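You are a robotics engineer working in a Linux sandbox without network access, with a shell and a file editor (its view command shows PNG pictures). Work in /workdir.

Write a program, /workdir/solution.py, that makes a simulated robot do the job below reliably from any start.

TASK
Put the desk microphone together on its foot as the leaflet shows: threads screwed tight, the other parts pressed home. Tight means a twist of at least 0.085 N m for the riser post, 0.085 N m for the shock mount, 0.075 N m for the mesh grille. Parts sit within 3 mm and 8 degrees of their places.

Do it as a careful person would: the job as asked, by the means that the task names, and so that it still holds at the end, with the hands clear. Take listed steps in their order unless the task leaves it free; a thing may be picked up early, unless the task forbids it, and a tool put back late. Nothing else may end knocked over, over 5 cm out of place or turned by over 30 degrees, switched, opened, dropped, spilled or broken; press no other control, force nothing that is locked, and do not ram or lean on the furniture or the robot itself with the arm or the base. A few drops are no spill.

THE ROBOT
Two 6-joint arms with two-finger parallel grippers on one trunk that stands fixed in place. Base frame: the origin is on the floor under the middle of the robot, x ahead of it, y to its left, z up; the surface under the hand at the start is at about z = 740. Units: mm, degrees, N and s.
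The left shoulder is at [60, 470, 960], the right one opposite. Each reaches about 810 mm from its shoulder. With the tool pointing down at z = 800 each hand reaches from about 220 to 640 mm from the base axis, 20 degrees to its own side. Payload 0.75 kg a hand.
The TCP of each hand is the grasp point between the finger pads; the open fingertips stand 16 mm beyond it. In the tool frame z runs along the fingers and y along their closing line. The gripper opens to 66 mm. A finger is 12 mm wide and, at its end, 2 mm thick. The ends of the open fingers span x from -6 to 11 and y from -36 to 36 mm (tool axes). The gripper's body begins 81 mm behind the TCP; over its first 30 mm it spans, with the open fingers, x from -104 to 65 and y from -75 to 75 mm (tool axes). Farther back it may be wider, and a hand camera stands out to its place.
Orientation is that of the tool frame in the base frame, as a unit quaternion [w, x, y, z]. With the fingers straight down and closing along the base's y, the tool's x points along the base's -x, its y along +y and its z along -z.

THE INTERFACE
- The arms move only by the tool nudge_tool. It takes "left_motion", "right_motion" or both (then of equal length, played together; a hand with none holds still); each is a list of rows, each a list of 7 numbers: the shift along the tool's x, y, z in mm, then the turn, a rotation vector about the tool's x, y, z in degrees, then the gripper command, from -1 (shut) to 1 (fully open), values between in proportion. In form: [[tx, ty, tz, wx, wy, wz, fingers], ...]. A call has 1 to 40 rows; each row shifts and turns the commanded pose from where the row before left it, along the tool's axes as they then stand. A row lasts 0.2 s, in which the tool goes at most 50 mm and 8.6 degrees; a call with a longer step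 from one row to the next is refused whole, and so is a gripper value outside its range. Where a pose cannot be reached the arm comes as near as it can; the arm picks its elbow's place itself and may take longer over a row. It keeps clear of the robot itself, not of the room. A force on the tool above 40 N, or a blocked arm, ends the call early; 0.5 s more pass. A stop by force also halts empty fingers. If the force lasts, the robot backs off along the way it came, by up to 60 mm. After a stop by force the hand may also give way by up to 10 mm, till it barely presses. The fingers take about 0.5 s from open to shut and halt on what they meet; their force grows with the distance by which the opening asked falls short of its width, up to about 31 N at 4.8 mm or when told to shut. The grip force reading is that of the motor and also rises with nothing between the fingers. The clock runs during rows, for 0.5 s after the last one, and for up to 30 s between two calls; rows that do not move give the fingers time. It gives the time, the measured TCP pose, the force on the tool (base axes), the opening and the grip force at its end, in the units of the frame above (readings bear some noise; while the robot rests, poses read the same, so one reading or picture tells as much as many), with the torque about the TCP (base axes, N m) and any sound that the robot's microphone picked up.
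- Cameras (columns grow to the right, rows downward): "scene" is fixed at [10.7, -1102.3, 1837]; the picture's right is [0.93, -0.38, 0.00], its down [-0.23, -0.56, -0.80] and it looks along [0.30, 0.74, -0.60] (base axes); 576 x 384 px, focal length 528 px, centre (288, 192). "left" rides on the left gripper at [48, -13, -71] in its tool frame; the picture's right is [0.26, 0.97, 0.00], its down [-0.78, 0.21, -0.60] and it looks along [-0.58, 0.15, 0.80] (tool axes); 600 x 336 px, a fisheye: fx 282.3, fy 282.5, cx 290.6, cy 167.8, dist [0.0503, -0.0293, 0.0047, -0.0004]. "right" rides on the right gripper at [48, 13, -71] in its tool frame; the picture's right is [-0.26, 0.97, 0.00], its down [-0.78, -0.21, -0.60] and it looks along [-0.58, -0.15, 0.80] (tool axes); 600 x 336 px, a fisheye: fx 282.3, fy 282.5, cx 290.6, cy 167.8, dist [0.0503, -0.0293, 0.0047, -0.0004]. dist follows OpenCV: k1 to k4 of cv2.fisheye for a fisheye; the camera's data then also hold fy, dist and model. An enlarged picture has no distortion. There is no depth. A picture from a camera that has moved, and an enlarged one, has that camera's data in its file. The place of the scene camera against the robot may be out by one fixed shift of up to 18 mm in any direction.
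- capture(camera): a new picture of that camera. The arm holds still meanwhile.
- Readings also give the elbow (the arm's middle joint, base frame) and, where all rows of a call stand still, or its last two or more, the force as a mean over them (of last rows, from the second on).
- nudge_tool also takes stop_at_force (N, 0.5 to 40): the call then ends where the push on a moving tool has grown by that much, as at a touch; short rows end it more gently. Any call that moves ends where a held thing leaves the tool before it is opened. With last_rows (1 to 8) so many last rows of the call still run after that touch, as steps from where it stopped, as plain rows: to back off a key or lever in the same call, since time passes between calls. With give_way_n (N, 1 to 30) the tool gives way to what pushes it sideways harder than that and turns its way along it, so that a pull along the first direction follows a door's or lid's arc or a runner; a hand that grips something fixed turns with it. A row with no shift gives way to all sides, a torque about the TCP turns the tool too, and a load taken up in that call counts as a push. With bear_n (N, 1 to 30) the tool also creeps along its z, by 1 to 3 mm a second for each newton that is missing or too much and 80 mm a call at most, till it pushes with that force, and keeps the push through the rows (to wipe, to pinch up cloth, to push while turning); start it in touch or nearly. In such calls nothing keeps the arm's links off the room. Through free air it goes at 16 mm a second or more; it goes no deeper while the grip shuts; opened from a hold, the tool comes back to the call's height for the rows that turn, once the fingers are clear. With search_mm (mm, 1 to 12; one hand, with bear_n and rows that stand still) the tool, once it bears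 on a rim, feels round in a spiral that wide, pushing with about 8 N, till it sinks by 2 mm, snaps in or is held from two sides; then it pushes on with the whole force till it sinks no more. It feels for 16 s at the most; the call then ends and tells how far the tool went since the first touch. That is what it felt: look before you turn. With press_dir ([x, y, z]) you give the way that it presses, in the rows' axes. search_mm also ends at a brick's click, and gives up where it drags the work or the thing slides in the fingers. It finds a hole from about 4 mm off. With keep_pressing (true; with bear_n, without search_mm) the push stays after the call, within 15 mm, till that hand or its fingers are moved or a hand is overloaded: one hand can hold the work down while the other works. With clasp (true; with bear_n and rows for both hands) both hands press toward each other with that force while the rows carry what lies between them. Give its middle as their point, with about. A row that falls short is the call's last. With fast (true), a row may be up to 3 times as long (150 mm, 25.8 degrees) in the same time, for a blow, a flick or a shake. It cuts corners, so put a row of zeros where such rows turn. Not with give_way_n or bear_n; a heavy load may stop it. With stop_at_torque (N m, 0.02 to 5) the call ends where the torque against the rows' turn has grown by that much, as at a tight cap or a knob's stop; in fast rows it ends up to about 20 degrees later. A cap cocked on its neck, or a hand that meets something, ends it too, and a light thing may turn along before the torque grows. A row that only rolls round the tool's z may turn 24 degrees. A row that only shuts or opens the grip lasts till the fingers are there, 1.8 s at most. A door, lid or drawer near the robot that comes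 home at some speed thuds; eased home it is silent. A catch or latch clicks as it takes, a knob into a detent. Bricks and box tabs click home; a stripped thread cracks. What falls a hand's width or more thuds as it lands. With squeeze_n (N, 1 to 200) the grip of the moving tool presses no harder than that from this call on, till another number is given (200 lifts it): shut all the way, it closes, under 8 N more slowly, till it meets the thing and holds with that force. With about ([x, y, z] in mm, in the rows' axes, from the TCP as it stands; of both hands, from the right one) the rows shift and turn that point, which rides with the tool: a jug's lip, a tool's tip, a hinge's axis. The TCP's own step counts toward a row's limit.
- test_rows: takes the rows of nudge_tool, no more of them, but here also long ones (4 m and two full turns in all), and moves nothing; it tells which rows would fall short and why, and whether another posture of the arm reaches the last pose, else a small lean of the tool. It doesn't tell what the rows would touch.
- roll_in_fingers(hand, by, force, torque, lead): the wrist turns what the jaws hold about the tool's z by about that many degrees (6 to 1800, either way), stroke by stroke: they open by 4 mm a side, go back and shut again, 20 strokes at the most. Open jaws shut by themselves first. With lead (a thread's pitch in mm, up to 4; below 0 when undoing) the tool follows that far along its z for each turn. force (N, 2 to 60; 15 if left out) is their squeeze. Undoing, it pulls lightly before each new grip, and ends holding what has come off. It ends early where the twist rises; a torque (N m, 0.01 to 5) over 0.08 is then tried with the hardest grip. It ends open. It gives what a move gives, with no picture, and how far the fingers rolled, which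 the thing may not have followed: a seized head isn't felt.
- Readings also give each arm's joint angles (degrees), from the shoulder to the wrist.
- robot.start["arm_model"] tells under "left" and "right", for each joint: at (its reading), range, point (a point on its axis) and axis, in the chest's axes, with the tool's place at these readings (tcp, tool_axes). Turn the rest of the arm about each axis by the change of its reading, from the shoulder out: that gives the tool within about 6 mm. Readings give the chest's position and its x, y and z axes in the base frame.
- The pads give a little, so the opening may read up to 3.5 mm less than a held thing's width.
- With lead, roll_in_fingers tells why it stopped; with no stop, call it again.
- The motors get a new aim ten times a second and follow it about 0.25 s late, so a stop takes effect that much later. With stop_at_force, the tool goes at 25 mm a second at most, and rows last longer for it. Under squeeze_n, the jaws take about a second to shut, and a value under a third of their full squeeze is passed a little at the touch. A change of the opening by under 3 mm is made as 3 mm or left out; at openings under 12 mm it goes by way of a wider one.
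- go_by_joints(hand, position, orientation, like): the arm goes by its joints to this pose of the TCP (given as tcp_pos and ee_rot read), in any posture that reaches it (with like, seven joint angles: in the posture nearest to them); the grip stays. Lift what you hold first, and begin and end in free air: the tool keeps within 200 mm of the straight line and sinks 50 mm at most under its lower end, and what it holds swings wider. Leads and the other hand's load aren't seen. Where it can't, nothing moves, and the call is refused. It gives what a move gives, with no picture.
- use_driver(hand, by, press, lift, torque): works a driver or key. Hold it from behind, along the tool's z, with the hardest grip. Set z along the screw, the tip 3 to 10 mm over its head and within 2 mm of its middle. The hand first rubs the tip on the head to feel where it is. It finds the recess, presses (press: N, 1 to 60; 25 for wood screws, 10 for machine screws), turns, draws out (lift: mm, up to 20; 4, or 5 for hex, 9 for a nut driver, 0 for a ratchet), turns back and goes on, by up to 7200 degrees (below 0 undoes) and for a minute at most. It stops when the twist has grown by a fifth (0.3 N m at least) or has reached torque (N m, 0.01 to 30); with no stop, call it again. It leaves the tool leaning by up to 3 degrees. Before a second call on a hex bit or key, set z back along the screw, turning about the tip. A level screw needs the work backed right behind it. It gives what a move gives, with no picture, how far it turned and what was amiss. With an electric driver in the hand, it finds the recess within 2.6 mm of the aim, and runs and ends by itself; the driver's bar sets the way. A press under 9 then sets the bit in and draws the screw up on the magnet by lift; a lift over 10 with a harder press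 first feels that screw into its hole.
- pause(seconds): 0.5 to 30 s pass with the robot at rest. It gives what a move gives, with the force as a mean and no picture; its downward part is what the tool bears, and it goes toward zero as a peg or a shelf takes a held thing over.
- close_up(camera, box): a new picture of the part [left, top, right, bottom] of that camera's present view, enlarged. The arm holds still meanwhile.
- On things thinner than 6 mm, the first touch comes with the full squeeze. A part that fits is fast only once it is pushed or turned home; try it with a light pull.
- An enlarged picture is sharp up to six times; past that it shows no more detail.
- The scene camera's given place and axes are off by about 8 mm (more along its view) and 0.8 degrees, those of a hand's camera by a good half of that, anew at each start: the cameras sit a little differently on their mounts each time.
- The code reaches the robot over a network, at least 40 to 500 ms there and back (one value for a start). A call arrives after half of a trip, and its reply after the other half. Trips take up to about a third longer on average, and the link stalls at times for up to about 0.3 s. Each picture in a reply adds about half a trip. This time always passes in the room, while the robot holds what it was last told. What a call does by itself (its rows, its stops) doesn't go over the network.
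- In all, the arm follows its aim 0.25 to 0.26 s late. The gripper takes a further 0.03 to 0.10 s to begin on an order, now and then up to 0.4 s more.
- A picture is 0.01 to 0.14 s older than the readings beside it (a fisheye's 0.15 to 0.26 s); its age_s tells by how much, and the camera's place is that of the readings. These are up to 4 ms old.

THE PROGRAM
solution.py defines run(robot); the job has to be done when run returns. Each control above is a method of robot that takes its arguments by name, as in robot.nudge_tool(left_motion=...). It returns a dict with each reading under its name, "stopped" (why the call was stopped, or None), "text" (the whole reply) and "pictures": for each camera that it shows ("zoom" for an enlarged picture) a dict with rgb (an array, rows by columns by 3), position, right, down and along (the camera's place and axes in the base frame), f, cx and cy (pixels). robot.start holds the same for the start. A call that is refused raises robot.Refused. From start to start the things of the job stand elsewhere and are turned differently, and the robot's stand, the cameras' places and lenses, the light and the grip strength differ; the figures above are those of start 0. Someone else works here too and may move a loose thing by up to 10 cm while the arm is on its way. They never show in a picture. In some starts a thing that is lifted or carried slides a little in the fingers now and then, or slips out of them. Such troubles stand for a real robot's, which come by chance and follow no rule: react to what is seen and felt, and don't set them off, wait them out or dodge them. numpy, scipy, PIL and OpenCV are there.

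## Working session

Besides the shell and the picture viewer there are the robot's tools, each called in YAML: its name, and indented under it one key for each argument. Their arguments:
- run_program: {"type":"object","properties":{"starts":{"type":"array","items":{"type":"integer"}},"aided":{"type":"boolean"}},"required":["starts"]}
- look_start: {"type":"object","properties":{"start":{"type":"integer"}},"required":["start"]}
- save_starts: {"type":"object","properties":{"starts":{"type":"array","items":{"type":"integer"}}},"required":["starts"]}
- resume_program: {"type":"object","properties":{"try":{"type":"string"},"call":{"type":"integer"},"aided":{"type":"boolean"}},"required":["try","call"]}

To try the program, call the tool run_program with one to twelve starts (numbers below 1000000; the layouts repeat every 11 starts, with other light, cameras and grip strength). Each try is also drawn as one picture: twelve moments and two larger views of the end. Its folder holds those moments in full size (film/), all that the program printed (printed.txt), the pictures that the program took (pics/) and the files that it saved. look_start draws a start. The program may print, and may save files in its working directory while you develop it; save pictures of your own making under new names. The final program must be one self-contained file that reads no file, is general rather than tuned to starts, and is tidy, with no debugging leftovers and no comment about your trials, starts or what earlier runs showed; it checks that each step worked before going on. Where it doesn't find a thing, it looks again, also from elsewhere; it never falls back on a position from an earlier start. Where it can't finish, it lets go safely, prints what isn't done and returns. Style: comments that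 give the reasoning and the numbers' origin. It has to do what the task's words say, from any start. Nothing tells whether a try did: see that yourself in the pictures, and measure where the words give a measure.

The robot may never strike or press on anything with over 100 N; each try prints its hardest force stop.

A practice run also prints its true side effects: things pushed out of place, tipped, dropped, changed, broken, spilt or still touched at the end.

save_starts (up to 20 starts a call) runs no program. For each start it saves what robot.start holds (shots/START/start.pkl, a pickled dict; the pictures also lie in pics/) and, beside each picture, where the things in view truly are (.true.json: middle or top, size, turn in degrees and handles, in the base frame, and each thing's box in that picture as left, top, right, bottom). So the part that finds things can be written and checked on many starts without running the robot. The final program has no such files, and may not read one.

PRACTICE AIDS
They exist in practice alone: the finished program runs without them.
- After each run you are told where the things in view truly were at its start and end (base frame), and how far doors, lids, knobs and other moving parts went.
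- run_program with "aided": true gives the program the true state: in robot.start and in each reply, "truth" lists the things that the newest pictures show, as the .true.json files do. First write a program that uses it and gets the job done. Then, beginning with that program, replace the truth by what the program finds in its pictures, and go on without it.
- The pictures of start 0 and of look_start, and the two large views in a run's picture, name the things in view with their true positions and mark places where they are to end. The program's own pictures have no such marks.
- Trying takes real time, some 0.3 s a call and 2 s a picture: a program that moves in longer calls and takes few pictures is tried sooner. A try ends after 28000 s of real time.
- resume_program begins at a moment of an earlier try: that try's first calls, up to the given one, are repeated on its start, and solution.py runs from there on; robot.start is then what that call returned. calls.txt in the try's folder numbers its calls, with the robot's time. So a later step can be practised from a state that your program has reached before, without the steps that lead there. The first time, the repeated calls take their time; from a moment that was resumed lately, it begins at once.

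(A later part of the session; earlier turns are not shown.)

```bash
cd /workdir; cat src/i_eyes.py src/e_fit.py src/f_parts.py
```

```text
# ---------------------------------------------------------------------------------------------
# Looking
# ---------------------------------------------------------------------------------------------

LIKE_ENOUGH = 0.5                  # a part scores 0.6 and more in a close search where it is
# Edges support 0.3 and more of a right fit. A wrong one gets about 0.12, but up to 0.24 where a search chose it.
SUPPORTED, CONVINCING = 0.2, 0.27
FAINT = {"foam": 0.75}             # it gets less: its sheen gives its outline the colour of the wood
# Spots on the board's plane (y toward the arm's own side) whose views cover the table within reach.
OVERVIEW = [(-200, 280), (-200, 70), (-60, 70), (60, 70), (50, 280), (-70, 300)]


class Eyes:
    """Finds the parts with the hands' cameras. One arm works at a time; the other stays parked."""

    def __init__(self, robot):
        self.robot = robot
        self.arms = [Arm(robot, "left"), Arm(robot, "right")]
        self.bench = None
        self.dice = np.random.default_rng(0)
        self.setbacks = 0

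    def chance(self):
        """A random cost, so that what has failed is not tried in just the same way again."""
        return self.dice.random() * min(self.setbacks, 3) / 2

    def use(self, arm):
        if arm is not self.arm:
            self.bench.travel(self.arm, PARKED)
            self.arm = arm

    def nearest_arm(self, point):
        return min(self.arms, key=lambda arm: norm(point - arm.shoulder))

    def set_up(self):
        """Finds the board, calibrates both arms on it, and finds all parts."""
        picture = self.robot.start["pictures"]["scene"]
        board = find_board(View(picture, camera_pose(picture)))
        for arm in self.arms:
            arm.jump(PARKED)
        if board is None:
            picture = self.robot.capture(camera="scene")["pictures"]["scene"]
            board = find_board(View(picture, camera_pose(picture)))
        if board is None:
            raise Trouble("the board is not to be seen")
        boards, taken = zip(*(self.calibrated(arm, board) for arm in self.arms))
        self.bench = Bench(join_arms(self.arms, boards))
        for arm, views in zip(self.arms, taken):
            for view in views:
                view.pose = compose(arm.forward(view.reading + arm.offset), arm.mount)
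            arm.tone = board_tone(views, self.bench.board)
        say("board", self.bench.board[0], [(a.offset, a.shift) for a in self.arms])  #D
        self.find_loose_parts(self.overview() + taken[0] + taken[1])

    def find_loose_parts(self, views):
        """Finds roughly where the parts are, with no regard to where they were thought to be."""
        bench = self.bench
        bench.poses = {"foot": bench.poses["foot"]} if bench.stack else {}
        for name in TELLING:
            if name not in bench.stack and name not in bench.poses:
                bench.poses[name], score = search(bench, name, views)[0]
                say("found", name, round(score, 2), bench.middle(name), bench.poses[name][1][:, 2], truth(self, name))  #D

    def calibrated(self, arm, board):
        """Takes pictures of the grid till seven of them agree on the arm's errors."""
        views, found = [], board
        for aside in (0, 25, -25):
            for q in list(survey_postures(arm, shifted(found, aside * Y))):
                arm.jump(q)
                arm.wait()
                views.append(arm.look())
            arm.jump(PARKED)
            found, agreeing = calibrate(arm, views, found)
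            say("calibrated", arm.side, len(views), agreeing)  #D
            if agreeing >= 7:
                return found, views
        raise Trouble(f"the {arm.side} arm can't be calibrated on the board")

    def overview(self):
        views = []
        for arm in sorted(self.arms, key=lambda arm: arm is not self.arm):
            self.use(arm)
            for x, y in OVERVIEW:
                at = self.bench.board[0] + self.bench.board[1] @ [x, -arm.sign * y, 0]
                views += self.views(None, at, 320, 220, count=1)
        return views

    def look(self, name, at, radius):
        """A picture of a part, in which what may hide it is marked."""
        arm = self.arm
        view = arm.look(at, radius)
        view.distance = norm(at - view.pose[0])
        if name == "grille":
            view.merge_holes()
        if name:
            view.hidden |= self.bench.covered(view, but=name, nearer_than=view.distance - 20, disc=False)
        if arm.held and arm.held[0] != name:
            view.hidden |= cv2.dilate(view.cover(SHAPES[arm.held[0]].lumps, compose(arm.pose, arm.held[1])), np.ones((25, 25)))
        return view

    def views(self, name, at, distance, radius, count=2, slope=32):
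        """Pictures of a place from directions that differ by 45 degrees or, failing that, by 20."""
        views, looks = [], []
        for apart in (45, 20):
            for q, look in viewpoints(self.bench, self.arm, at, distance, slope, self.chance):
                if all(angle_between(look, other) > apart for other in looks):
                    self.bench.travel(self.arm, q)
                    looks.append(look)
                    views.append(self.look(name, at, radius))
                    if len(views) == count:
                        return views
        return views

    def measured(self, name):
        """Measures a thing from close by where it is thought to be; tells whether it is there."""
        bench = self.bench
        radius = min(bench.shapes[name].radius, 110)
        at = bench.poses[name][0] + 25 * UP if name == "foot" else bench.middle(name)
        self.use(self.nearest_arm(at))
        pose, score, support = measure(bench, name, self.views(name, at, 135 + radius, radius + 25))
        say("study", name, round(score, 2), round(support, 2), *(pose and (pose[0], pose[1][:, 2], round(bearing(pose[1][:, 1]))) or ()), truth(self, name))  #D
        if score < LIKE_ENOUGH or support < CONVINCING * FAINT.get(name, 1):
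            return False
        points = bench.shapes[name].hull @ pose[1].T + pose[0]
        sunk = 0 if name == "foot" else (bench.bed(points, name) - points[:, 2]).max()
        if not (-25 if name == "filter" else -7) < sunk < 8:      # only the filter has rests that keep it off the table
            return False
        bench.poses[name] = shifted(pose, np.clip(sunk, 0, 3) * UP)      # the arm's error, which is no reason to refuse a grasp
        return True

    def study(self, name):
        """Measures a thing on the table. If it has gone, it is looked for round that place, on the foot, and everywhere."""
        bench = self.bench
        if self.measured(name):
            return
        last, middle, foot = bench.poses[name], bench.middle(name), bench.poses["foot"][0]
        on_foot = [] if name == "foot" else [(foot, DISC[0] + 10)]
        for near, within in [(middle, 160)] + on_foot + [(middle, np.inf)]:
            self.use(self.nearest_arm(near))
            views = self.views(None, near, 300, min(220, 1.5 * within), count=3) if within < np.inf else self.overview()
            tried = []
            for bench.poses[name], score in search(bench, name, views, near, within):
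                if score > LIKE_ENOUGH and len(tried) < 2 and all(norm(bench.middle(name) - other) > 30 for other in tried):
                    say("  searched", name, within, round(score, 2), bench.middle(name), truth(self, name))  #D
                    tried.append(bench.middle(name))
                    if self.measured(name):
                        return
            bench.poses[name] = last
        raise Trouble(f"the {name} is not to be found")

    def confirm(self, name, views, doubt=(4, 4, 1.5, 1, 1, 3)):
        """Fits a thing anew where it was last seen."""
        old = self.bench.middle(name)
        pose, support = fit_pose(self.bench.shapes[name], self.bench.poses[name], views, doubt)
        say("  confirm", name, round(support, 2), pose[0] + pose[1] @ self.bench.shapes[name].middle - old, pose[1][:, 2])  #D
        if support < SUPPORTED * FAINT.get(name, 1):
            raise Trouble(f"the {name} is not where it was")
        self.bench.poses[name] = pose

    def look_in_hand(self, point):
        """Measures how the held part lies in the fingers, and tells whether that worked. The pads fix
        it across them; along them it may have slid, or swung about their closing line."""
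        arm = self.arm
        name, (p, R) = arm.held
        shape, middle = SHAPES[name], p + R @ point
        view = self.look(name, arm.pose[0] + arm.pose[1] @ (p + R @ point * 0.7), min(shape.radius + 10, 50))
        if name == "grille":      # it is wide enough to stand before both fingers, and shows best against them
            view.hidden[:] = 0

        def fit(x, z, swung):
            axes = about_y(swung) @ R
            guess = compose(arm.pose, (middle + [x, 0, z] - axes @ point, axes))
            pose, support = fit_pose(shape, guess, [view], (3, 0.7, 3, 1.5, 7, 1.5), arm.pose[1], (4, 3, 2, 1.5, 1, 1))
            held = compose(inverse(arm.pose), pose)
            # Seen from nearly above, a swing mimics a slide; the smaller change is the likelier one.
            return support + 0.03 * (x == z == swung == 0) - 0.003 * angle_between(held[1][:, 2], R[:, 2]), held

        starts = [(0, z, 0) for z in (0, -6, 5, 10, 14, 18)] + [(5, 0, 0), (-5, 0, 0), (0, 0, 12), (0, 0, -12)]
        fits = [fit(*start) for start in starts]
        if max(support for support, _ in fits) < 0.45:
            fits += [fit(*start) for start in itertools.product((-7, 0, 7), (-7, 3, 12), (-26, -12, 0, 12, 26))]
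        support, held = max(fits, key=lambda item: item[0])
        say("  in hand", name, [round(float(f[0]), 2) for f in fits[:10]] + [round(float(support), 2)], held[0] + held[1] @ point, held[1][:, 2], "was", middle, R[:, 2], arm.width)  #D
        seen = support > CONVINCING * FAINT.get(name, 1)
        if seen:
            arm.held = name, held
        return seen
def find_edges(view, pixels, across, reach, scale):
    """Edges in the picture across the expected lines: their offsets in pixels, and how clear they
    are from 0 to 1. Reach is in mm, scale in pixels per mm."""
    step = max(0.8, reach * scale / 12)
    offsets = step * np.arange(-14, 15)
    along = across[:, ::-1] * [1, -1]
    spread = max(1.5, 0.6 * scale) * np.linspace(-1.5, 1.5, 4)      # evens out grain and the mesh's holes
    places = pixels[:, None, None] + offsets[:, None, None] * across[:, None, None] + spread[:, None] * along[:, None, None]
    colours = cv2.remap(view.blurred(step), places.reshape(len(pixels), -1, 2).astype(np.float32), None,
                        cv2.INTER_LINEAR, borderMode=cv2.BORDER_REPLICATE).reshape(places.shape[:-1] + (3,)).mean(2)
    change = colours[:, 2:] - colours[:, :-2]
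    # Shadows change only the brightness, so a change of hue counts three times as much.
    grey = change.mean(-1, keepdims=True)
    strength = np.sqrt(grey[..., 0] ** 2 + 9 * ((change - grey) ** 2).mean(-1))
    before, here, after = strength[:, :-2], strength[:, 1:-1], strength[:, 2:]
    exact = offsets[2:-2] + step * np.clip((before - after) / (2 * (before + after - 2 * here) - 1e-9), -0.5, 0.5)
    return exact, (here >= before) * (here > after) * here ** 2 / (here ** 2 + 0.12 ** 2)


def match_lines(shape, pose, view, reach):
    """Pairs the shape's lines with edges in a view. Returns the points, the direction in which each
    is measured, its miss in mm, and how well an edge supports it."""
    eye = view.pose[0]
    points, along = shape.outline((eye - pose[0]) @ pose[1])
    points, along = points @ pose[1].T + pose[0], along @ pose[1].T
    pixels = view.project(points)
    free = view.free(pixels)
    points, along, pixels = points[free], along[free], pixels[free]
    if len(points) < 8:
        return np.zeros((0, 3)), np.zeros((0, 3)), np.zeros(0), np.zeros(0)
    across = unit(view.project(points + along) - pixels)[:, ::-1] * [1, -1]
    way = unit(np.cross(along, points - eye))
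    scales = ((view.project(points + way) - pixels) * across).sum(-1)
    scale = np.median(np.abs(scales))
    offsets, clear = find_edges(view, pixels, across, reach, scale)
    weights = clear * np.exp(-0.5 * (offsets / max(0.4 * reach * scale, 0.9)) ** 2)
    miss = (weights ** 2 * offsets).sum(1) / ((weights ** 2).sum(1) + 1e-9) / scales
    return points, way, miss, weights.max(1)


def fit_pose(shape, pose, views, doubt, axes=np.eye(3), reaches=(6, 4, 3, 2, 1.5, 1, 1)):
    """Moves a shape till its lines lie on the edges in the views. Doubt is how far the first pose may
    be out, in mm along and degrees about some axes. Returns the pose and the share of its lines that
    edges support."""
    axes = np.kron(np.eye(2), axes)
    prior = axes / np.square(doubt) @ axes.T
    total = np.zeros(6)
    support = np.zeros(0)
    for reach in reaches:
        middle = pose[0] + pose[1] @ shape.middle
        A, b, support = prior.copy(), -prior @ total, np.zeros(0)
        for view in views:
            points, way, miss, weight = match_lines(shape, pose, view, reach)
            J = np.hstack([way, np.radians(np.cross(points - middle, way))])
            # Errors along a line go together, so a view counts as some 20 measurements. Each is
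            # as good as 1/600 of the camera's distance, or as a third of the reach.
            error = np.hypot(norm(middle - view.pose[0]) / 600, reach / 3)
            w = weight * 20 / max(len(points), 60) / error ** 2
            A, b, support = A + J.T @ (J * w[:, None]), b + J.T @ (w * miss), np.r_[support, weight]
        change = np.linalg.solve(A, b)
        total += change
        R = turn(change[3:]) @ pose[1]
        pose = middle + change[:3] - R @ shape.middle, R
    return pose, support.mean() if len(support) else 0.0
# Brightness, warmth and greenness of a colour in logs. They are taken against the board's colour
# in the same camera, which cancels the light and the camera's cast.
TO_TONES = np.array([[1 / 3, 1 / 3, 1 / 3], [1, 0, -1], [-0.5, 1, -0.5]], np.float32).T
# Their mean and spread for each material, measured in pictures under a dozen different lights.
TONES = {"black": ((-1.3, -0.18, -0.04), (0.5, 0.09, 0.03)), "steel": ((-0.35, -0.12, -0.02), (0.27, 0.08, 0.02)),
         "satin": ((-0.35, 0.3, 0.06), (0.25, 0.11, 0.025)), "gold": ((-0.65, 1.0, 0.33), (0.25, 0.3, 0.1)),
         "white": ((-0.15, -0.03, 0), (0.22, 0.08, 0.02)), "orange": ((-0.55, 0.9, 0.07), (0.25, 0.26, 0.08))}
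# The same for the board and the table, in the light and in the shade.
BACKDROP = [((0, 0, 0), (0.08, 0.02, 0.012)), ((-0.25, 0.03, 0.005), (0.2, 0.035, 0.015)),
            ((-0.07, 0.18, 0.03), (0.09, 0.04, 0.012)), ((-0.3, 0.2, 0.035), (0.2, 0.05, 0.015))]

# The parts, measured in close pictures of them from several sides.
STUD = [(4.75, 0, 0, "steel"), (4.75, 10, 0, "steel"), (4, 10.2, 0, "steel"), (4, 12, 1, "steel"), (0, 12, 0, "")]


def stud(height):
    return [(r, height + h, *rest) for r, h, *rest in STUD]


DISC = 65, 12                      # the foot's radius and thickness
SHAPES = {
    "foot": Shape(
        Lathe((0, 0, 0, "black"), (64, 0, 0, "black"), (65, 1, 0, "black"), (65, 10, 0, "black"), (64.3, 11.3, 0, "black"),
              (62.5, 12, 0, "black"), (0, 12, 0, "")),
        Lathe((0, 11, 0, "black"), (12, 11, 0, "black"), (12, 16, 1, "black"), *stud(16)),
        Box((-10.2, 43.2, 12), (10.2, 56.8, 32), "black"), Box((-6.2, 47.4, 30.7), (6.2, 52.6, 30.8), "black"), step=4),
    "riser": Shape(
        Lathe((0, 12, 0, "black"), (4.9, 12, 0, "black"), (4.9, 0, 1, "steel"), (10, 0, 1, "steel"), (10, 13, 1, "steel"),
              (10, 40, 1, "steel"), *stud(40)), step=2),
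    "mount": Shape(
        Lathe((0, 12, 0, "black"), (4.9, 12, 0, "black"), (4.9, 0, 0, "black"), (12, 0, 1, "black"), (12, 14, 0, "black"),
              (22, 14, 1, "black"), (22, 20, 0, "black"), (25, 26, 0, "black"), (29, 26, 1, "black"), (29, 38, 1, "black"), (26, 38, 1, "black"),
              (26, 27, 0, "black"), (22, 27, 0, "black"), (22, 32, 1, "black"), (19.3, 32, 1, "black"), (19.3, 18, 1, "black"), (0, 18, 0, ""))),
    "body": Shape(
        Lathe((0, 0, 0, "satin"), (17, 0, 1, "satin"), (19, 2, 0, "satin"), (19, 58, 1, "black"), (19, 62, 1, "black"), (16.3, 62, 0, "gold"),
              (16.3, 70, 1, "gold"), (5.7, 70, 1, "black"), (5.7, 60, 0, "black"), (0, 60, 0, ""))),
    "capsule": Shape(
        Lathe((0, 0, 0, "gold"), (5.3, 0, 1, "gold"), (5.3, 10, 0, "white"), (12, 10, 0, "white"), (13, 11, 0, "white"), (13, 27, 0, "white"), (12, 28, 0, "white"),
              (11, 28, 1, "gold"), (11, 31, 1, "gold"), (0, 31, 0, "")), step=2),
    "grille": Shape(
        Lathe((0, 45, 0, "black"), (17, 35, 0, "black"), (17, 0, 1, "steel"), (20, 0, 1, "steel"), (19.4, 10, 1, "steel"), (19.3, 36, 0, "steel"),
              (18, 41.8, 0, "steel"), (14, 47.3, 0, "steel"), (7.4, 50.3, 0, "steel"), (0, 51.6, 0, ""))),
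    "foam": Shape(
        Lathe((0, 50, 0, "orange"), (19, 40, 0, "orange"), (19, 0, 1, "orange"), (26, 0, 0, "orange"), (27, 2, 0, "orange"), (27, 38, 0, "orange"), (25, 47, 0, "orange"),
              (19, 55, 0, "orange"), (10, 59, 0, "orange"), (0, 60, 0, ""))),
    "filter": Shape(
        Box((-6, -2.3, 0), (6, 2.3, 18), "steel"), Box((-7.4, -6.3, 19), (7.4, 6.3, 53.5), "black", False),
        Lathe((0, 50, 0, "black"), (3.5, 50, 0, "black"), (3.5, 121, 0, "black"), (0, 121, 0, "")),
        Lathe((0, -2, 0, "black"), (33, -2, 0, "black"), (33, -4, 1, "black"), (38, -4, 1, "black"), (38, 4, 1, "black"), (33, 4, 1, "black"),
              (33, 2, 0, "black"), (0, 2, 0, ""), place=(158 * UP, frame(Y, UP))), step=4),
}
TELLING = {"foot": ["black"], "foam": ["orange"], "filter": ["black"], "mount": ["black"], "body": ["satin", "gold"],
           "capsule": ["gold"], "grille": ["steel"], "riser": ["steel"]}      # large parts first: they may hide or mimic small ones

# How the parts go on, in the leaflet's order: where each comes to sit in the foot's frame, and how
# far above that it first meets what takes it. Measured on the parts and on the finished microphone.
Joint = collections.namedtuple("Joint", "seat entry")
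JOINTS = {"riser": Joint(18 * UP, 10), "mount": Joint(58 * UP, 11), "body": Joint(74.5 * UP, 14),
          "capsule": Joint(135.5 * UP, 10), "grille": Joint(137.3 * UP, 8.5), "foam": Joint(148.5 * UP, 39),
          "filter": Joint(np.array([0, 50, 15.3]), 16.7)}
# The threads go three turns of 1.6 mm. They are turned with a squeeze (N) under which the pads slip at
# about 0.2 N m: twice what is asked, and no more, whatever the torque reading says.
PITCH = 1.6
THREADS = {"riser": 200, "mount": 11, "grille": 15}


def stack_of(names):
    """The foot with these parts on it, as one shape."""
    return Shape(*SHAPES["foot"].pieces, *(piece.moved(JOINTS[name].seat) for name in names for piece in SHAPES[name].pieces))
```

```bash
cd /workdir; cat src/h_plan.py
```

```text
# ---------------------------------------------------------------------------------------------
# Room to move, and grasps
# ---------------------------------------------------------------------------------------------

# The hand behind the fingers as balls (x, y, z, radius) in the tool frame, from side views of it:
# the rail, the wrist, and the block on its back. The camera's ball is added for each hand.
HAND_BALLS = np.array([(x, y, -94, 15) for x in (-12, 16) for y in range(-62, 63, 31)]
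                      + [(0, 0, -130, 36), (0, 0, -165, 36), (0, 0, -200, 38), (-50, 0, -118, 20), (-88, 0, -116, 33)], float)
# What stands on the board, in its frame: two pegs and a ring, and the pop filter's two rests.
FIXTURES = [Box((x - a, y - b, 0), (x + a, y + b, h), "wood")
            for x, y, a, b, h in [(-55, 112, 4, 4, 8), (-40, 185, 4, 4, 8), (25, 105, 10, 10, 13), (78, -57, 12, 10, 10), (78, -185, 12, 10, 13)]]
# The robot's platform ends at x = 175 and z = 835; the robot guards it by its uncorrected readings.
PLATFORM = Box((-400, -900, 0), (190, 900, 848), "black")
LEAFLET = BOARD_HALF[0] + 45       # it leans back from about this far behind the board's middle
PAD = np.array([3.0, 0, 0])        # the pads' middle line lies beside the TCP
APPROACH = 60.0                    # how far back along the tool a grasp or a release begins and ends

# Threads need the hand straight above them, which it can be only within 600 mm of its shoulder.
# So the foot is slid to this place, where both hands can be; no loose part may lie near it.
HOME = np.array([300.0, 0, TABLE_Z])
ELBOW_ROOM = 105.0

# Where each part is held: the point on it, its width there, the fingers' opening on the way, and
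# the sides from which they may come. The first one is the hold in which the part is fitted.
Hold = collections.namedtuple("Hold", "point width opening sides")
ROUND = range(0, 360, 10)
HOLDS = {"foot": [Hold([0, 50, 24], 20.4, 36, (90, 270)), Hold([0, 50, 24], 13.6, 30, (0, 180))],
         "riser": [Hold(27 * UP, 20, 36, ROUND), Hold(7 * UP, 20, 30, ROUND), Hold(46 * UP, 9.5, 20, ROUND)],
         "mount": [Hold(32 * UP, 58, OPEN, ROUND)],
         "body": [Hold(45 * UP, 38, 54, ROUND)] + [Hold(h * UP, 38, 48, ROUND) for h in (35, 50, 20)],
         "capsule": [Hold(20 * UP, 26, 42, ROUND)],
         "grille": [Hold(25 * UP, 40, 56, ROUND), Hold(25 * UP, 40, 50, ROUND)],
         "foam": [Hold(32 * UP, 54, OPEN, ROUND)],
         "filter": [Hold(38 * UP, 14.8, 30, (90, 270))] + [Hold(h * UP, 7, 20, ROUND) for h in (100, 75)]}
Plan = collections.namedtuple("Plan", "cost arm pose q hold")


class Bench:
    """What stands where, and how much room that leaves."""

    def __init__(self, board):
        self.board = board
        self.shapes, self.poses = dict(SHAPES), {}
        self.stack = []                    # the parts on the foot, home or not; they count as one shape with it

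    def restack(self, names):
        self.stack, self.shapes["foot"] = names, stack_of(names)

    def seat(self, name):
        return compose(self.poses["foot"], (JOINTS[name].seat, np.eye(3)))

    def on_board(self, points):
        return (points - self.board[0]) @ self.board[1]

    def ground(self, points):
        return np.where(np.all(np.abs(self.on_board(points)[..., :2]) < BOARD_HALF, -1), BOARD_Z, TABLE_Z)

    def middle(self, name):
        return self.poses[name][0] + self.poses[name][1] @ self.shapes[name].middle

    def bed(self, points, name):
        """The height of what a part would lie on at some points: one that fell may be on the foot."""
        if name == "foot" or "foot" not in self.poses:
            return self.ground(points)
        p = self.poses["foot"][0]
        return np.where(norm((points - p)[..., :2]) < DISC[0], p[2] + DISC[1], self.ground(points))

    def covered(self, view, but, nearer_than=np.inf, disc=True):
        """The pixels of a view that the other parts take up, with or without the foot's flat disc."""
        mask = np.zeros_like(view.hidden)
        for name, pose in self.poses.items():
            if but not in [name] + self.stack * (name == "foot") and norm(self.middle(name) - view.pose[0]) < nearer_than:
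                mask |= view.cover(self.shapes[name].lumps[name == "foot" and not disc:], pose)
        return cv2.dilate(mask, np.ones((7, 7))) > 0

    def clutter(self, points, but=()):
        """How far points are from the nearest thing other than the table and the board."""
        local = self.on_board(points)
        found = [PLATFORM.distance(points), np.maximum(LEAFLET - local[:, 0], points[:, 2] - 1020)]
        found += [fixture.distance(local) for fixture in FIXTURES]
        for name, (p, R) in self.poses.items():
            if name not in but and norm(points - self.middle(name)).min() < self.shapes[name].radius + 130:
                found.append(self.shapes[name].distance((points - p) @ R))
        return np.min(found, 0)

    def room(self, arm, q, opening, held=None, but=()):
        """The least gap round the fingers and what they hold, and round the rest of the arm, which is
        modelled more coarsely and has to keep 6 mm more."""
        (p, R), joints, _ = arm.chain(q)
        small = np.reshape(fingers(opening), (-1, 3))
        if held:
            small = np.vstack([small, SHAPES[held[0]].hull @ held[1][1].T + held[1][0]])
        balls = np.vstack([HAND_BALLS, [54, 15 * arm.sign, -79, 14]])
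        points = np.vstack([np.vstack([small, balls[:, :3]]) @ R.T + p, spaced(joints[2], joints[3], 50)])
        radii = np.r_[np.zeros(len(small)), balls[:, 3] + 6, np.full(6, 46.0)]
        return (np.minimum(self.clutter(points, but), points[:, 2] - self.ground(points)) - radii).min()

    def route(self, arm, goal):
        """Postures that lead to a goal with 25 mm of room (failing that, less), or near its ends as much
        as they have. Where the direct way is blocked, the arm is raised, or first drawn clear as well."""
        room = functools.cache(lambda q: self.room(arm, np.array(q), max(arm.width, arm.opening), arm.held))

        @functools.cache
        def free(a, b, wanted):
            least = min(room(a) - 2, room(b) - 2, wanted)
            return least > min(room(tuple(arm.q)), room(tuple(goal)), wanted) - 4 and all(
                room(tuple(q)) > least for q in np.linspace(a, b, 25)[1:-1])

        def ways_out(q):
            pose = arm.forward(q)
            inward = np.clip(420 - pose[0][0], -50, 50) * X      # between the robot's platform and the leaflet
            drawn = [arm.posture(end) for end in (backed(pose, 70), shifted(pose, 70 * UP), shifted(pose, 70 * UP + inward))]
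            for rank, first in enumerate([[q]] + [[q, other] for other in drawn if other is not None]):
                for lift in (0, 10, 22, 40):
                    yield lift + 30 * rank, first + [first[-1] - lift * np.eye(6)[1]] * (lift > 0)

        ways = sorted(itertools.product(ways_out(arm.q), ways_out(goal)), key=lambda way: way[0][0] + way[1][0])
        for wanted, ((_, out), (_, back)) in itertools.product((25, 12, 2), ways):
            stops = [tuple(q) for q in out + back[::-1]]
            if all(free(a, b, wanted) for a, b in zip(stops, stops[1:])):
                return stops
        raise Trouble(f"there is no free way for the {arm.side} arm")

    def travel(self, arm, goal):
        """Follows the route at up to 30 mm and 7 degrees a row, slower at both ends."""
        if arm.aim_guessed:
            arm.relax()
        stops = self.route(arm, goal)
        fine = np.vstack([np.linspace(a, b, 20) for a, b in zip(stops, stops[1:])])
        poses = [arm.forward(q) for q in fine]
        steps = [max(norm(b[0] - a[0]) / 30, norm(turn_of(a[1].T @ b[1])) / 7) for a, b in zip(poses, poses[1:])]
        way = np.r_[0, np.maximum(steps, np.abs(np.diff(fine, axis=0)).max(1) / 9).cumsum()]
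        speeds = np.r_[0.3, 0.6, np.ones(int(way[-1])), 0.6, 0.3]
        marks = speeds.cumsum() / speeds.sum() * way[-1]
        arm.follow(np.stack([np.interp(marks, way, joint) for joint in fine.T], 1), rest=2)

    def in_the_way(self, point, radius):
        """Whether a thing there crowds the foot at its home, or blocks its way to it."""
        apart = norm((np.linspace(self.poses["foot"][0], HOME, 30) - point)[:, :2])
        return apart[-1] < ELBOW_ROOM + radius or apart.argmin() > 0 and apart.min() < SHAPES["foot"].radius + radius + 10


def awkwardness(q):
    """A cost of a posture: a stretched elbow and a straight or twisted wrist make it less exact."""
    return max(0, 40 - q[2]) / 12 + max(0, 30 - q[4]) / 8 + (q[3] / 90) ** 2 + (q[5] / 170) ** 4 + (q[5] / 200) ** 2


def backed(pose, by):
    """The pose drawn back along its own z."""
    return shifted(pose, -by * pose[1][:, 2])


def hold_pose(point, slant, side, flip, depth):
    """The tool's pose in a part's frame. The tool comes slanted from the part's top toward one of
    its sides; the point lies between the pads at a depth beyond the TCP."""
    R = about_z(side) @ about_y(slant) @ TOOL_DOWN @ about_z(180 * flip)
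    return point - R @ (PAD + depth * UP), R


def grasps(bench, arms, name, slants, holds, chance, deepest=4):
    """Ways to take a part where it lies, the best first. Chance shuffles ways that are about as good.
    Depth is how far beyond the TCP the part lies; at 16 it would be at the very fingertips."""
    found = []
    for arm, (rank, hold), slant, flip in itertools.product(arms, enumerate(holds), slants, (0, 1)):
        for side in hold.sides:
            pose = compose(bench.poses[name], hold_pose(hold.point, slant, side, flip, 12))
            q = arm.posture(pose, spare=8) if pose[1][2, 2] < -0.45 else None
            if q is not None:
                # A closing line that isn't level makes one finger touch first and roll the part.
                cost = awkwardness(q) + 6 * abs(pose[1][2, 1]) + 2 * (1 + pose[1][2, 2]) + rank + chance()
                found += [(cost + 0.15 * (depth - deepest), depth, len(found), arm, hold, (slant, side, flip))
                          for depth in range(deepest, 13, 2)]
    found.sort(key=lambda way: way[0])
    for least in (0.5, -1.5):      # where nothing else will do, a fingertip may just brush the table
        given = set()
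        for cost, depth, number, arm, hold, angles in found:
            pose = compose(bench.poses[name], hold_pose(hold.point, *angles, depth))
            q = arm.posture(pose, spare=8)
            if number in given or q is None or bench.room(arm, q, hold.opening) < least:
                continue
            back, up = (arm.line(end, step=12, start=q) for end in (backed(pose, APPROACH), shifted(pose, 40 * UP)))
            if back and up and all(bench.room(arm, other, hold.opening) > least for other in back):
                given.add(number)
                yield Plan(cost, arm, pose, q, hold)


def free_spots(bench, arm, name, chance):
    """Flat places on the board or the table with room round them, the best for this arm first."""
    spots = np.array([[x, y, 0.0] for x in range(260, 560, 15) for y in range(-330, 331, 15)])
    spots[:, 2] = bench.ground(spots)
    to_edge = np.abs(Box([*-BOARD_HALF, -999], [*BOARD_HALF, 999], "").distance(bench.on_board(spots)))
    room = bench.clutter(spots + 8 * UP, but=[name])
    reach = norm((spots - arm.shoulder)[:, :2])
    cost = np.abs(reach - 420) / 100 + np.maximum(0, 130 - room) / 25 + np.maximum(0, 330 - spots[:, 0]) / 40
    cost += [chance() for _ in spots]
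    found = []
    for i in np.argsort(cost):
        if (room[i] > 50 and to_edge[i] > 35 and abs(reach[i] - 410) < 130 and not bench.in_the_way(spots[i], 55)
                and all(norm(spots[i] - other) > 55 for other in found)):
            found.append(spots[i])
    return found[:5]


def standing(spots):
    return [(rank / 2, (spot, about_z(yaw))) for rank, spot in enumerate(spots) for yaw in range(0, 360, 10)]


def lying(bench, arm, name, held, spots, anyhow):
    """Poses of a held part on its side, the better the easier it then is to take it so that it can be
    stood up: slanted from its top, with the block on the hand's back toward that top. Where it has to be
    put down anyhow, it may also be set on one end and left to tip over."""
    shape, point = SHAPES[name], HOLDS[name][0].point
    below = held[1][2] * ([1, 1, 0] if shape.round else Y)      # the tool as upright as may be; the hoop flat
    found = []
    for tilt in (0, 10, -10, 25, -25, 50, -50) if anyhow else (0,):
        flat = about_y(tilt) @ frame(X, UP) @ frame(UP, -below).T
        low = ((shape.hull - point) @ flat.T)[:, 2].min()
        for (rank, spot), yaw in itertools.product(enumerate(spots), range(0, 360, 15)):
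            R = about_z(yaw) @ flat
            pose = spot - low * UP - R @ point, R
            q = arm.posture((spot - low * UP, about_z(yaw) @ about_y(33) @ TOOL_DOWN), spare=20)
            points = shape.hull @ R.T + pose[0]
            if (anyhow or q is not None) and np.all(bench.ground(points) == spot[2]) and bench.clutter(points, but=[name]).min() > 20:
                cost = rank / 2 + abs(tilt) / 4 + (5 if q is None else awkwardness(q))
                # Fingers on the filter's thin stem reach below it; it is then let go a little above the table.
                found += [(cost + gap, shifted(pose, gap * UP)) for gap in ((0, 4, 8, 12) if anyhow or not shape.round else (0,))]
    return found


def placings(bench, arm, name, held, hold, poses, least=0.5):
    """Ways to put a held part into one of some poses, each with a cost of its own; the best first."""
    found = []
    for cost, pose in poses:
        pose = compose(pose, inverse(held))
        q = arm.posture(pose, spare=8)
        if q is not None:
            found.append(Plan(cost + awkwardness(q), arm, pose, q, hold))
    for plan in sorted(found, key=lambda plan: plan.cost):
        if bench.room(arm, plan.q, hold.opening, but=[name]) > least:
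            paths = [arm.line(end, start=plan.q) for end in (shifted(plan.pose, 40 * UP), backed(plan.pose, APPROACH))]
            if all(paths) and all(bench.room(arm, q, hold.opening, but=[name]) > 0.5 for q in paths[0] + paths[1]):
                yield plan


def nudges(bench, arms, name, opening, chance):
    """Ways to push a part into the open with the fingertips, the best first: the arm, and the tool's
    poses before and after. The tips come down 10 mm behind the part, and move it by 40."""
    (p, R), middle = bench.poses[name], bench.middle(name)
    points = SHAPES[name].hull @ R.T + p
    upper = points[points[:, 2] > middle[2]]      # the rest touches what it lies on
    found = []
    for way in around(1, 0, np.radians(range(0, 360, 20))):
        now, *then = (bench.clutter(upper + far * way, but=[name]).min() for far in (0, 10, 25, 40))
        if min(then) > min(now, 2) - 1:
            end = middle + 40 * way
            cost = abs(end[0] - 420) / 60 - min(bench.clutter(end[None] + 15 * UP, but=[name])[0], 40) / 8
            behind = (middle + way * (((points - middle) @ way).min() - 10)) * [1, 1, 0]
            for arm, height, slant, side, flip in itertools.product(arms, (6, 16), (0, 20, 40, 55), ROUND[::3], (0, 1)):
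                pose = hold_pose(behind + (points[:, 2].min() + height) * UP, slant, side, flip, FINGER[0, 0])
                q = arm.posture(pose, spare=8)
                if q is not None:
                    found.append((cost + awkwardness(q) + height / 10 + chance(), arm, q, pose, shifted(pose, 50 * way)))
    for _, arm, q, start, end in sorted(found, key=lambda way: way[0]):
        if bench.room(arm, q, opening) > 2:
            down, along = (arm.line(goal, step=10, start=q) for goal in (backed(start, APPROACH), end))
            up = along and arm.line(backed(end, APPROACH), step=10, start=along[-1])
            if (down and up and all(bench.room(arm, other, opening) > 2 for other in down)
                    and all(bench.room(arm, other, opening, but=[name]) > 2 for other in along + up)):
                yield arm, start, end


def slides(bench, plan, spin):
    """Joint paths that slide the foot toward its home in a grasp while turning it by all or some of
    a spin, as far as the arm can follow; each with how much of the work it gets done."""
    p, R = start = bench.poses["foot"]
    grip = compose(inverse(start), plan.pose)
    lean = turn_of(swing(R[:, 2], UP))
    rim = around(SHAPES["foot"].radius, 0, np.linspace(0, 2 * np.pi, 36))
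    for degrees in (spin, spin / 2, 0):
        work = norm(HOME - p) / 12 + abs(degrees) / 5      # in rows of 12 mm or 5 degrees
        poses = []
        for k in np.arange(1, int(work) + 3) / (int(work) + 2):
            at = p + k * (HOME - p)
            at[2] = TABLE_Z + (BOARD_Z - TABLE_Z) * np.sqrt(np.mean(bench.ground(at + rim) == BOARD_Z))      # over the edge
            poses.append(compose((at, about_z(k * degrees) @ turn(min(1, 3 * k) * lean) @ R), grip))
        path = plan.arm.along(poses, plan.q)
        while path and not plan.arm.line(backed(plan.arm.forward(path[-1]), APPROACH), start=path[-1]):
            path.pop()
        if path:
            yield work * len(path) / len(poses), path


def viewpoints(bench, arm, at, distance, slope, chance):
    """Postures from which the hand's camera sees a point, with the way it looks; the best first.
    Slope is how far from straight down it should look."""
    sight = arm.mount[1] @ unit([0, -0.3, 1])      # toward the picture's top, clear of the fingers
    found = []
    for tilt, side, roll in itertools.product((15, 35, 50, 62), range(0, 360, 20), (-60, 0, 60)):
        look = about_z(side) @ about_y(tilt) @ -UP
        R = about_z(bearing(at - arm.shoulder) + roll) @ TOOL_DOWN
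        R = swing(R @ sight, look) @ R
        q = arm.posture((at - look * distance - R @ arm.mount[0], R), spare=8)
        if q is not None:
            found.append((awkwardness(q) + abs(tilt - slope) / 25 + np.abs(q - arm.q).max() / 150 + chance(), q, look))
    for _, q, look in sorted(found, key=lambda item: item[0]):
        if bench.room(arm, q, arm.width, arm.held) > 20:
            yield q, look
```

```bash
cd /workdir; cat src/g_search.py; cat dev/dbg.py dev/full.py dev/stress.py dev/foam1.py
```

```text
# ---------------------------------------------------------------------------------------------
# Searching pictures for a part whose place is unknown, or known only roughly
# ---------------------------------------------------------------------------------------------

FARTHEST = BOARD_HALF[0] + 10      # behind the board stands the leaflet, whose drawings mimic the parts
SPREADS = (3.0, 1.3)               # mm by which edges are smeared for the rough and the fine search


def board_tone(views, board):
    grid = board[0] + np.array([[x, y, 0] for x in range(-120, 121, 8) for y in range(-240, 241, 8)]) @ board[1].T
    pixels = [(view, view.project(grid)) for view in views]
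    return np.median(np.vstack([view.sample(view.log, at[view.free(at)]) for view, at in pixels]), 0) @ TO_TONES


class Clues:
    """A view at half its size, as how much each pixel looks like each material and like an edge."""

    def __init__(self, view):
        self.view = view
        tones = view.log @ TO_TONES - view.arm.tone.astype(np.float32)
        self.tones = cv2.pyrDown(tones)
        odds = lambda mean, spread: np.exp(-0.5 * (((self.tones - np.float32(mean)) / np.float32(spread)) ** 2).sum(-1)) / np.prod(spread)
        other = 3 + 2 * sum(odds(*tone) for tone in BACKDROP)      # 3: the odds of any odd colour
        self.colour = np.stack([1 - other / (other + odds(*tone)) for tone in TONES.values()], -1).astype(np.float16)

        def slope(blur):
            """The gradient with its angle doubled, so that both signs of an edge are the same."""
            smooth = cv2.GaussianBlur(tones * np.float32([1, 1.2, 1.4]), (0, 0), blur)
            squared = ((cv2.Sobel(smooth, -1, 1, 0) + 1j * cv2.Sobel(smooth, -1, 0, 1)) ** 2).sum(-1) / 64
            return squared, np.sqrt(np.abs(squared))

        squared, fine = slope(1.2)
        sharp = np.maximum(fine - 1.2 * slope(3.5)[1], 0) ** 2      # a shadow's rim is as steep at both blurs
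        edge = squared / (fine ** 2 + 1e-9) * sharp / (sharp + 0.012 ** 2)
        edge = cv2.pyrDown(np.dstack([edge.real, edge.imag]))
        scale = view.f / 2 / max(view.distance, 120)
        self.edges = [np.clip(cv2.GaussianBlur(edge, (0, 0), s * scale) * np.hypot(1, 1.4 * s * scale), -1, 1).astype(np.float16)
                      for s in SPREADS]
        self.usable = view.hidden[::2, ::2] == 0
        self.usable[[0, -1]] = self.usable[:, [0, -1]] = False

    def telling(self, name):
        """How much each pixel has one of a part's telling colours."""
        return self.colour[..., [material in TELLING[name] for material in TONES]].max(-1).astype(np.float32)

    def free_of(self, bench, name, near, within):
        """The pixels that tell of a part: what other parts cover, or hide, speaks neither for it nor against it.
        The foot's disc shines like steel, so it is free only for a part sought right there, and its own tone is struck out."""
        by_foot = (near is not None and "black" not in TELLING[name]
                   and norm((near - bench.poses["foot"][0])[:2]) + within < DISC[0] + 35)
        if by_foot:
            disc = self.view.cover(bench.shapes["foot"].lumps[:1], bench.poses["foot"])[::2, ::2] * self.usable
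            if disc.any():
                alike = norm((self.tones - np.median(self.tones[disc > 0], 0)) / [0.3, 0.1, 0.05]) < 1
                self.colour[alike & (cv2.dilate(disc, np.ones((9, 9))) > 0)] = 0
        return self.usable & ~bench.covered(self.view, but=name, disc=not by_foot)[::2, ::2]

    def index(self, pixels):
        u, v = np.moveaxis(np.clip(pixels / 2 + 0.5, 0, np.array(self.usable.shape[::-1]) - 1).astype(np.int32), -1, 0)
        return v, u


def likeness(shape, middles, axes, clues, usable, level):
    """How well many poses of a shape, given by its middle and axes, explain the views: the share
    of its lines that lie on edges plus the share of its surface that has its colour."""
    sums, weights = np.zeros((2, len(middles))), np.full((2, len(middles)), 0.3)      # little seen, little believed
    for clue, free in zip(clues, usable):
        view = clue.view
        sight = view.pose[0] - middles
        near = np.flatnonzero(view.shows(view.project(middles), -20) & (norm(sight) < 480))
        if not len(near):
            continue
        R, points, materials = shape.aspects(axes[near], unit(sight[near]))
        pixels = view.project(points @ R.transpose(0, 2, 1) + middles[near, None])
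        lines, ends, faces = np.split(pixels, 3, 1)
        along = (ends - lines) @ [1, 1j]
        along = along ** 2 / (np.abs(along) ** 2 + 1e-9)
        lines, faces = clue.index(lines), clue.index(faces)
        edge = clue.edges[level][lines]
        found = -edge[..., 0] * along.real - edge[..., 1] * along.imag, clue.colour[(*faces, materials)]
        closeness = np.minimum(1, 250 / norm(sight[near])) ** 2
        for k, seen in enumerate((free[lines], free[faces])):
            sums[k, near] += closeness * (found[k] * seen).mean(1)
            weights[k, near] += closeness * seen.mean(1)
    return (sums / weights).T @ [1, 0.6]


def likeness_at(shape, pose, clues, usable):
    return likeness(shape, (pose[0] + pose[1] @ shape.middle)[None], pose[1][None], clues, usable, 1)[0]


def resting_axes(name):
    """The ways a part may come to rest on a flat top."""
    tilts = {"foot": (0,), "filter": (90,), "mount": (0, 57, 180)}.get(name, (0, 90, 180))
    return np.array([about_z(yaw) @ turn([tilt, 0, 0]) for tilt in tilts
                     for yaw in (range(0, 360, 15) if tilt % 180 or name == "foot" else [0])])


def search(bench, name, views, near=None, within=0.0):
    """The likeliest poses of a part, anywhere or within some distance of a point, each with its score; the best first."""
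    shape = bench.shapes[name]
    clues = [view.clues for view in views]
    usable = [clue.free_of(bench, name, near, within) for clue in clues]
    pitch = 4 if 0 < within < 30 else 6
    spots = np.array([[x, y, 0.0] for x in range(200, 760, pitch) for y in range(-460, 461, pitch)])
    spots = spots[(bench.on_board(spots)[:, 0] < FARTHEST) & (True if near is None else norm((spots - near)[:, :2]) < within)]
    spots[:, 2] = bench.bed(spots, name)
    # Only places that show one of the part's telling colours are worth trying.
    votes, counts = np.zeros(len(spots)), np.full(len(spots), 0.5)
    for clue, free in zip(clues, usable):
        at = clue.index(clue.view.project(spots + 15 * UP))
        seen = free[at] & (norm(spots - clue.view.pose[0]) < 480)
        votes += seen * cv2.blur(clue.telling(name), (7, 7))[at]
        counts += seen
    promise = votes / counts
    spots = spots[np.argsort(-promise)[:700 if name in ("foot", "filter") else 350]]
    axes = resting_axes(name)
    hull = shape.hull - shape.middle
    middles = (spots[:, None] - (axes[:, 2] @ hull.T).min(1)[:, None] * UP).reshape(-1, 3)
    axes = np.tile(axes, (len(spots), 1, 1))
    scores = np.concatenate([likeness(shape, middles[i:i + 2000], axes[i:i + 2000], clues, usable, 0)
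                             for i in range(0, len(axes), 2000)] or [[]])
    chance = np.random.default_rng(0)

    def shaken(middle, R):
        """Shakes a pose into place, which also finds a part that leans on an edge."""
        for size in np.geomspace(4, 0.6, 9):
            steps = chance.normal(size=(2, 90, 3)) * size * (np.arange(90) > 0)[:, None]
            tried = middle + steps[0], Rotation.from_rotvec(1.4 * steps[1] / shape.radius).as_matrix() @ R
            points = tried[0][:, None] + hull @ tried[1].transpose(0, 2, 1)
            gap = (points[..., 2] - bench.bed(points, name)).min(1)
            afloat = np.maximum(0, gap - (12 if name == "filter" else 2))      # the filter has its rests
            astray = afloat + np.maximum(0, -2 - gap) + np.maximum(0, bench.on_board(tried[0])[:, 0] - FARTHEST)
            score = likeness(shape, *tried, clues, usable, int(size < 1.8)) - 0.02 * astray
            middle, R = (each[score.argmax()] for each in tried)
        return score.max(), middle, R

    found = []
    for _ in range(min(8, len(scores))):
        best = scores.argmax()
        found.append(shaken(middles[best], axes[best]))
        scores[(norm(middles - middles[best]) < 12) & (norm(axes - axes[best]).max(1) < 0.7)] = -1
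    return [((middle - R @ shape.middle, R), score) for score, middle, R in sorted(found, key=lambda item: -item[0])]


def measure(bench, name, views):
    """The exact pose of a part in close views of where it should be, its score, and its edges' support."""
    shape = bench.shapes[name]
    found = search(bench, name, views, bench.middle(name), 20)
    if not found:
        return None, 0.0, 0.0
    best, score = found[0]
    if name == "foot":
        pose, _ = fit_pose(shape, best, views, (5, 5, 3, 5, 5, 1))
        pose, support = fit_pose(shape, find_socket(shape, pose, views), views, (2, 2, 2, 2, 2, 2))
        return pose, score, support
    # A part looks much the same end for end, or slid along itself, so it is also tried so.
    guesses, lines = [], []
    for (p, R), other in found:
        if other > score - 0.15 and all(abs(R[:, 2] @ line) < 0.94 for line in lines):
            lines.append(R[:, 2])
            for flip, slid in itertools.product((0, 180), (0, -6, 6, -12, 12)):
                axes = R @ about_y(flip)
                guesses.append((p + R @ (shape.middle + slid * UP) - axes @ shape.middle, axes))
    clues = [view.clues for view in views]
    usable = [clue.free_of(bench, name, bench.middle(name), 20) for clue in clues]
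    # What shows the part's colour close round it should lie within its outline.
    coloured = []
    for clue, free in zip(clues, usable):
        near = np.zeros(free.shape, np.uint8)
        centre = clue.view.project(best[0] + best[1] @ shape.middle) / 2
        cv2.circle(near, centre.astype(int), int((shape.radius + 12) * clue.view.f / 2 / clue.view.distance), 1, -1)
        coloured.append(clue.telling(name) * free * near)

    def merit(fit):
        pose, support = fit
        within = sum((colour * clue.view.cover(shape.lumps, pose)[::2, ::2]).sum() for clue, colour in zip(clues, coloured))
        return support + 0.8 * likeness_at(shape, pose, clues, usable) + within / (sum(colour.sum() for colour in coloured) + 1)

    pose, support = max((fit_pose(shape, guess, views, (5, 5, 3, 5, 5, 8)) for guess in guesses), key=merit)
    return pose, score, support


def find_socket(shape, pose, views):
    """Turns the foot's pose about its axis till two marks match: the socket's dark slot, and the
    maker's name in white across from it. The socket itself is black on black, and hardly shows."""
    row = lambda half, ys, z: np.array([[x, y, z] for y in ys for x in np.linspace(-half, half, 9)])
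    name, slot = row(13, (-45, -43, -41), 12), row(4.5, (49, 50, 51), 31)
    marks = [(1, name, row(13, (-52, -53, -54), 12), row(13, (-32, -33, -34), 12)),
             (-1, slot, row(8, (44, 44.5, 45), 32), row(8, (55, 55.5, 56), 32))]
    turns = np.array([about_z(yaw) for yaw in range(0, 360, 2)])
    stem = Shape(*(piece for piece in shape.pieces if isinstance(piece, Lathe)))
    scores = np.zeros(len(turns))
    for view, (sign, *patches) in itertools.product(views, marks):
        points = np.einsum("tij,pnj->ptni", turns, np.array(patches))
        pixels = view.project(points @ pose[1].T + pose[0])
        shows = view.free(pixels) & stem.seen(points.reshape(-1, 3), (view.pose[0] - pose[0]) @ pose[1]).reshape(pixels.shape[:-1])
        tones = sign * view.sample(view.blurred(2).mean(-1), pixels)
        contrast = ((tones[0] - tones[1:].max(0)) * shows.all(0)).mean(-1)
        scores += np.clip(contrast, -0.1, 0.6)
    return pose[0], pose[1] @ turns[scores.argmax()]


# ---- development only ----
TN={'foot':'stand foot','riser':'riser post','mount':'shock mount','body':'microphone body','capsule':'microphone capsule','grille':'mesh grille','foam':'foam windscreen','filter':'pop filter'}
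LOGF=open('dbg.txt','w'); ROBOT=None; MAX_SETBACKS=5
def say(*a): print('%4d %3d'%(len(ROBOT.log)-1,ROBOT.npic),*a,file=LOGF,flush=True)
def truth(job,n):
    t=ROBOT.truth.get(TN[n]); return t and '<%d %d %d y%d t%d>'%(*t['centre'],t['yaw'],t['tilt']) or ''
def status(job,tag,n):
    a=job.arm; r=ROBOT.log[-1][2]; P=compose(a.pose,a.held[1]) if a.held else job.bench.poses[n]
    ex=[l[:110] for l in r['text'].split('\n') if l and not l.startswith(('left','right','chest','time','truth','stops so far')) and 'of its own' not in l][:3]
    say(tag,P[0]-job.bench.seat(n)[0],'F',a.force,'Tz %.2f'%a.torque,'w',a.width,truth(job,n),truth(job,'foot'),*ex)
def save_state(job,tag,**kw):
    A=[{k:v for k,v in a.__dict__.items() if k!='robot'} for a in job.arms]
    J={k:v for k,v in job.__dict__.items() if k not in('robot','arms','arm','bench','filter_arm','hold')}
    pickle.dump((A,J,job.arms.index(job.arm),0,job.hold and tuple(job.hold),(job.bench.board,job.bench.stack),job.bench.poses,ROBOT.truth,dict(ROBOT.start),kw),open('state_%d_%s.pkl'%(len(ROBOT.log)-1+BASE,tag),'wb')); say('STATE',tag,len(ROBOT.log)-1+BASE)
BASE=0
import builtins
def print(*a,**k): builtins.print(*a,**k) if k or not str(a[0]).startswith('Setback') else None
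def load_state(robot,f):
    global BASE
    BASE=int(f.split('state_')[1].split('_')[0])
    A,J,i,k,hold,board,poses,T,start,kw=pickle.load(open(f,'rb')); robot.start=start; robot.truth={**T,**robot.truth}
    job=Job.__new__(Job); job.__dict__.update(J); job.robot=robot; job.arms=[]
    for d in A: a=Arm.__new__(Arm); a.__dict__.update(d); a.robot=robot; job.arms.append(a)
    job.arm=job.arms[i]; job.hold=hold and Hold(*hold); job.bench=Bench(board[0]); job.bench.poses=poses
    job.bench.restack(board[1]); return job,kw
def harness(robot,f):
    global ROBOT
    ROBOT=Log(robot); t0=time.time(); c0=time.process_time()
    try: f(ROBOT)
    except Exception: traceback.print_exc(file=LOGF); builtins.print(traceback.format_exc()[-70:])
    finally: say('END robot %.0f s, real %.0f s, cpu %.0f s'%(ROBOT.t,time.time()-t0,time.process_time()-c0)); ROBOT.save()
def resumed(robot,runs,tag):
    import glob
    for f in glob.glob('/workdir/runs/%s_start*/state_*_%s.pkl'%(runs,tag)):
        n=int(f.split('state_')[1].split('_')[0]); d=f.rsplit('/',1)[0]
        t=[l.split() for l in open(d+'/calls.txt') if l.split()[0]==str(n)]
        if t and abs(float(t[0][1])-robot.start['time_s'])<0.6: say('resumed',f); return load_state(robot,f)
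    raise Exception('no state %s'%robot.start['time_s'])
_run=run
def run(robot): harness(robot,_run)
# development only: lets parts fall on purpose, to practise the recovery
MAX_SETBACKS=8
_send=Arm.send; _take=Job.take; FALL={'rows':None,'left':4,'rng':None}
def take(s,name,plan):
    if FALL['rng'] is None: FALL['rng']=np.random.default_rng(int(abs(ROBOT.start['left_tcp_pos'][0]*100+ROBOT.start['right_force'][0]*10)))
    g=FALL['rng']; FALL['rows']=None
    _take(s,name,plan)
    fitting=(plan.pose[1][2,2]<-0.98 and SHAPES[name].round) or name=='filter'
    if FALL['left'] and g.random()<(0.35 if fitting else 0.1): FALL['rows']=int(g.integers(5,48 if fitting else 25))
def send(s,aims,**o):
    if not s.held or FALL['rows'] is None or o: return _send(s,aims,**o)
    if len(aims)<FALL['rows']:
        FALL['rows']-=len(aims); return _send(s,aims,**o)
    _send(s,aims[:max(1,FALL['rows'])],**o); FALL['rows']=None; FALL['left']-=1
    was=s.opening; say('FALL',s.held[0],compose(s.pose,s.held[1])[0]); s.grip(s.width+12); s.grip(was); s.events+='left the tool'; s.lose_aim()
    raise Trouble('let fall')
Arm.send=send; Job.take=take
def main(robot):
    job,kw=resumed(robot,'027','hover_foam'); goal=kw['goal']; arm=job.arm
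    exec(open('/workdir/dev/foam_variant.py').read(),{**globals(),**locals()})
def run(robot): harness(robot,main)
```

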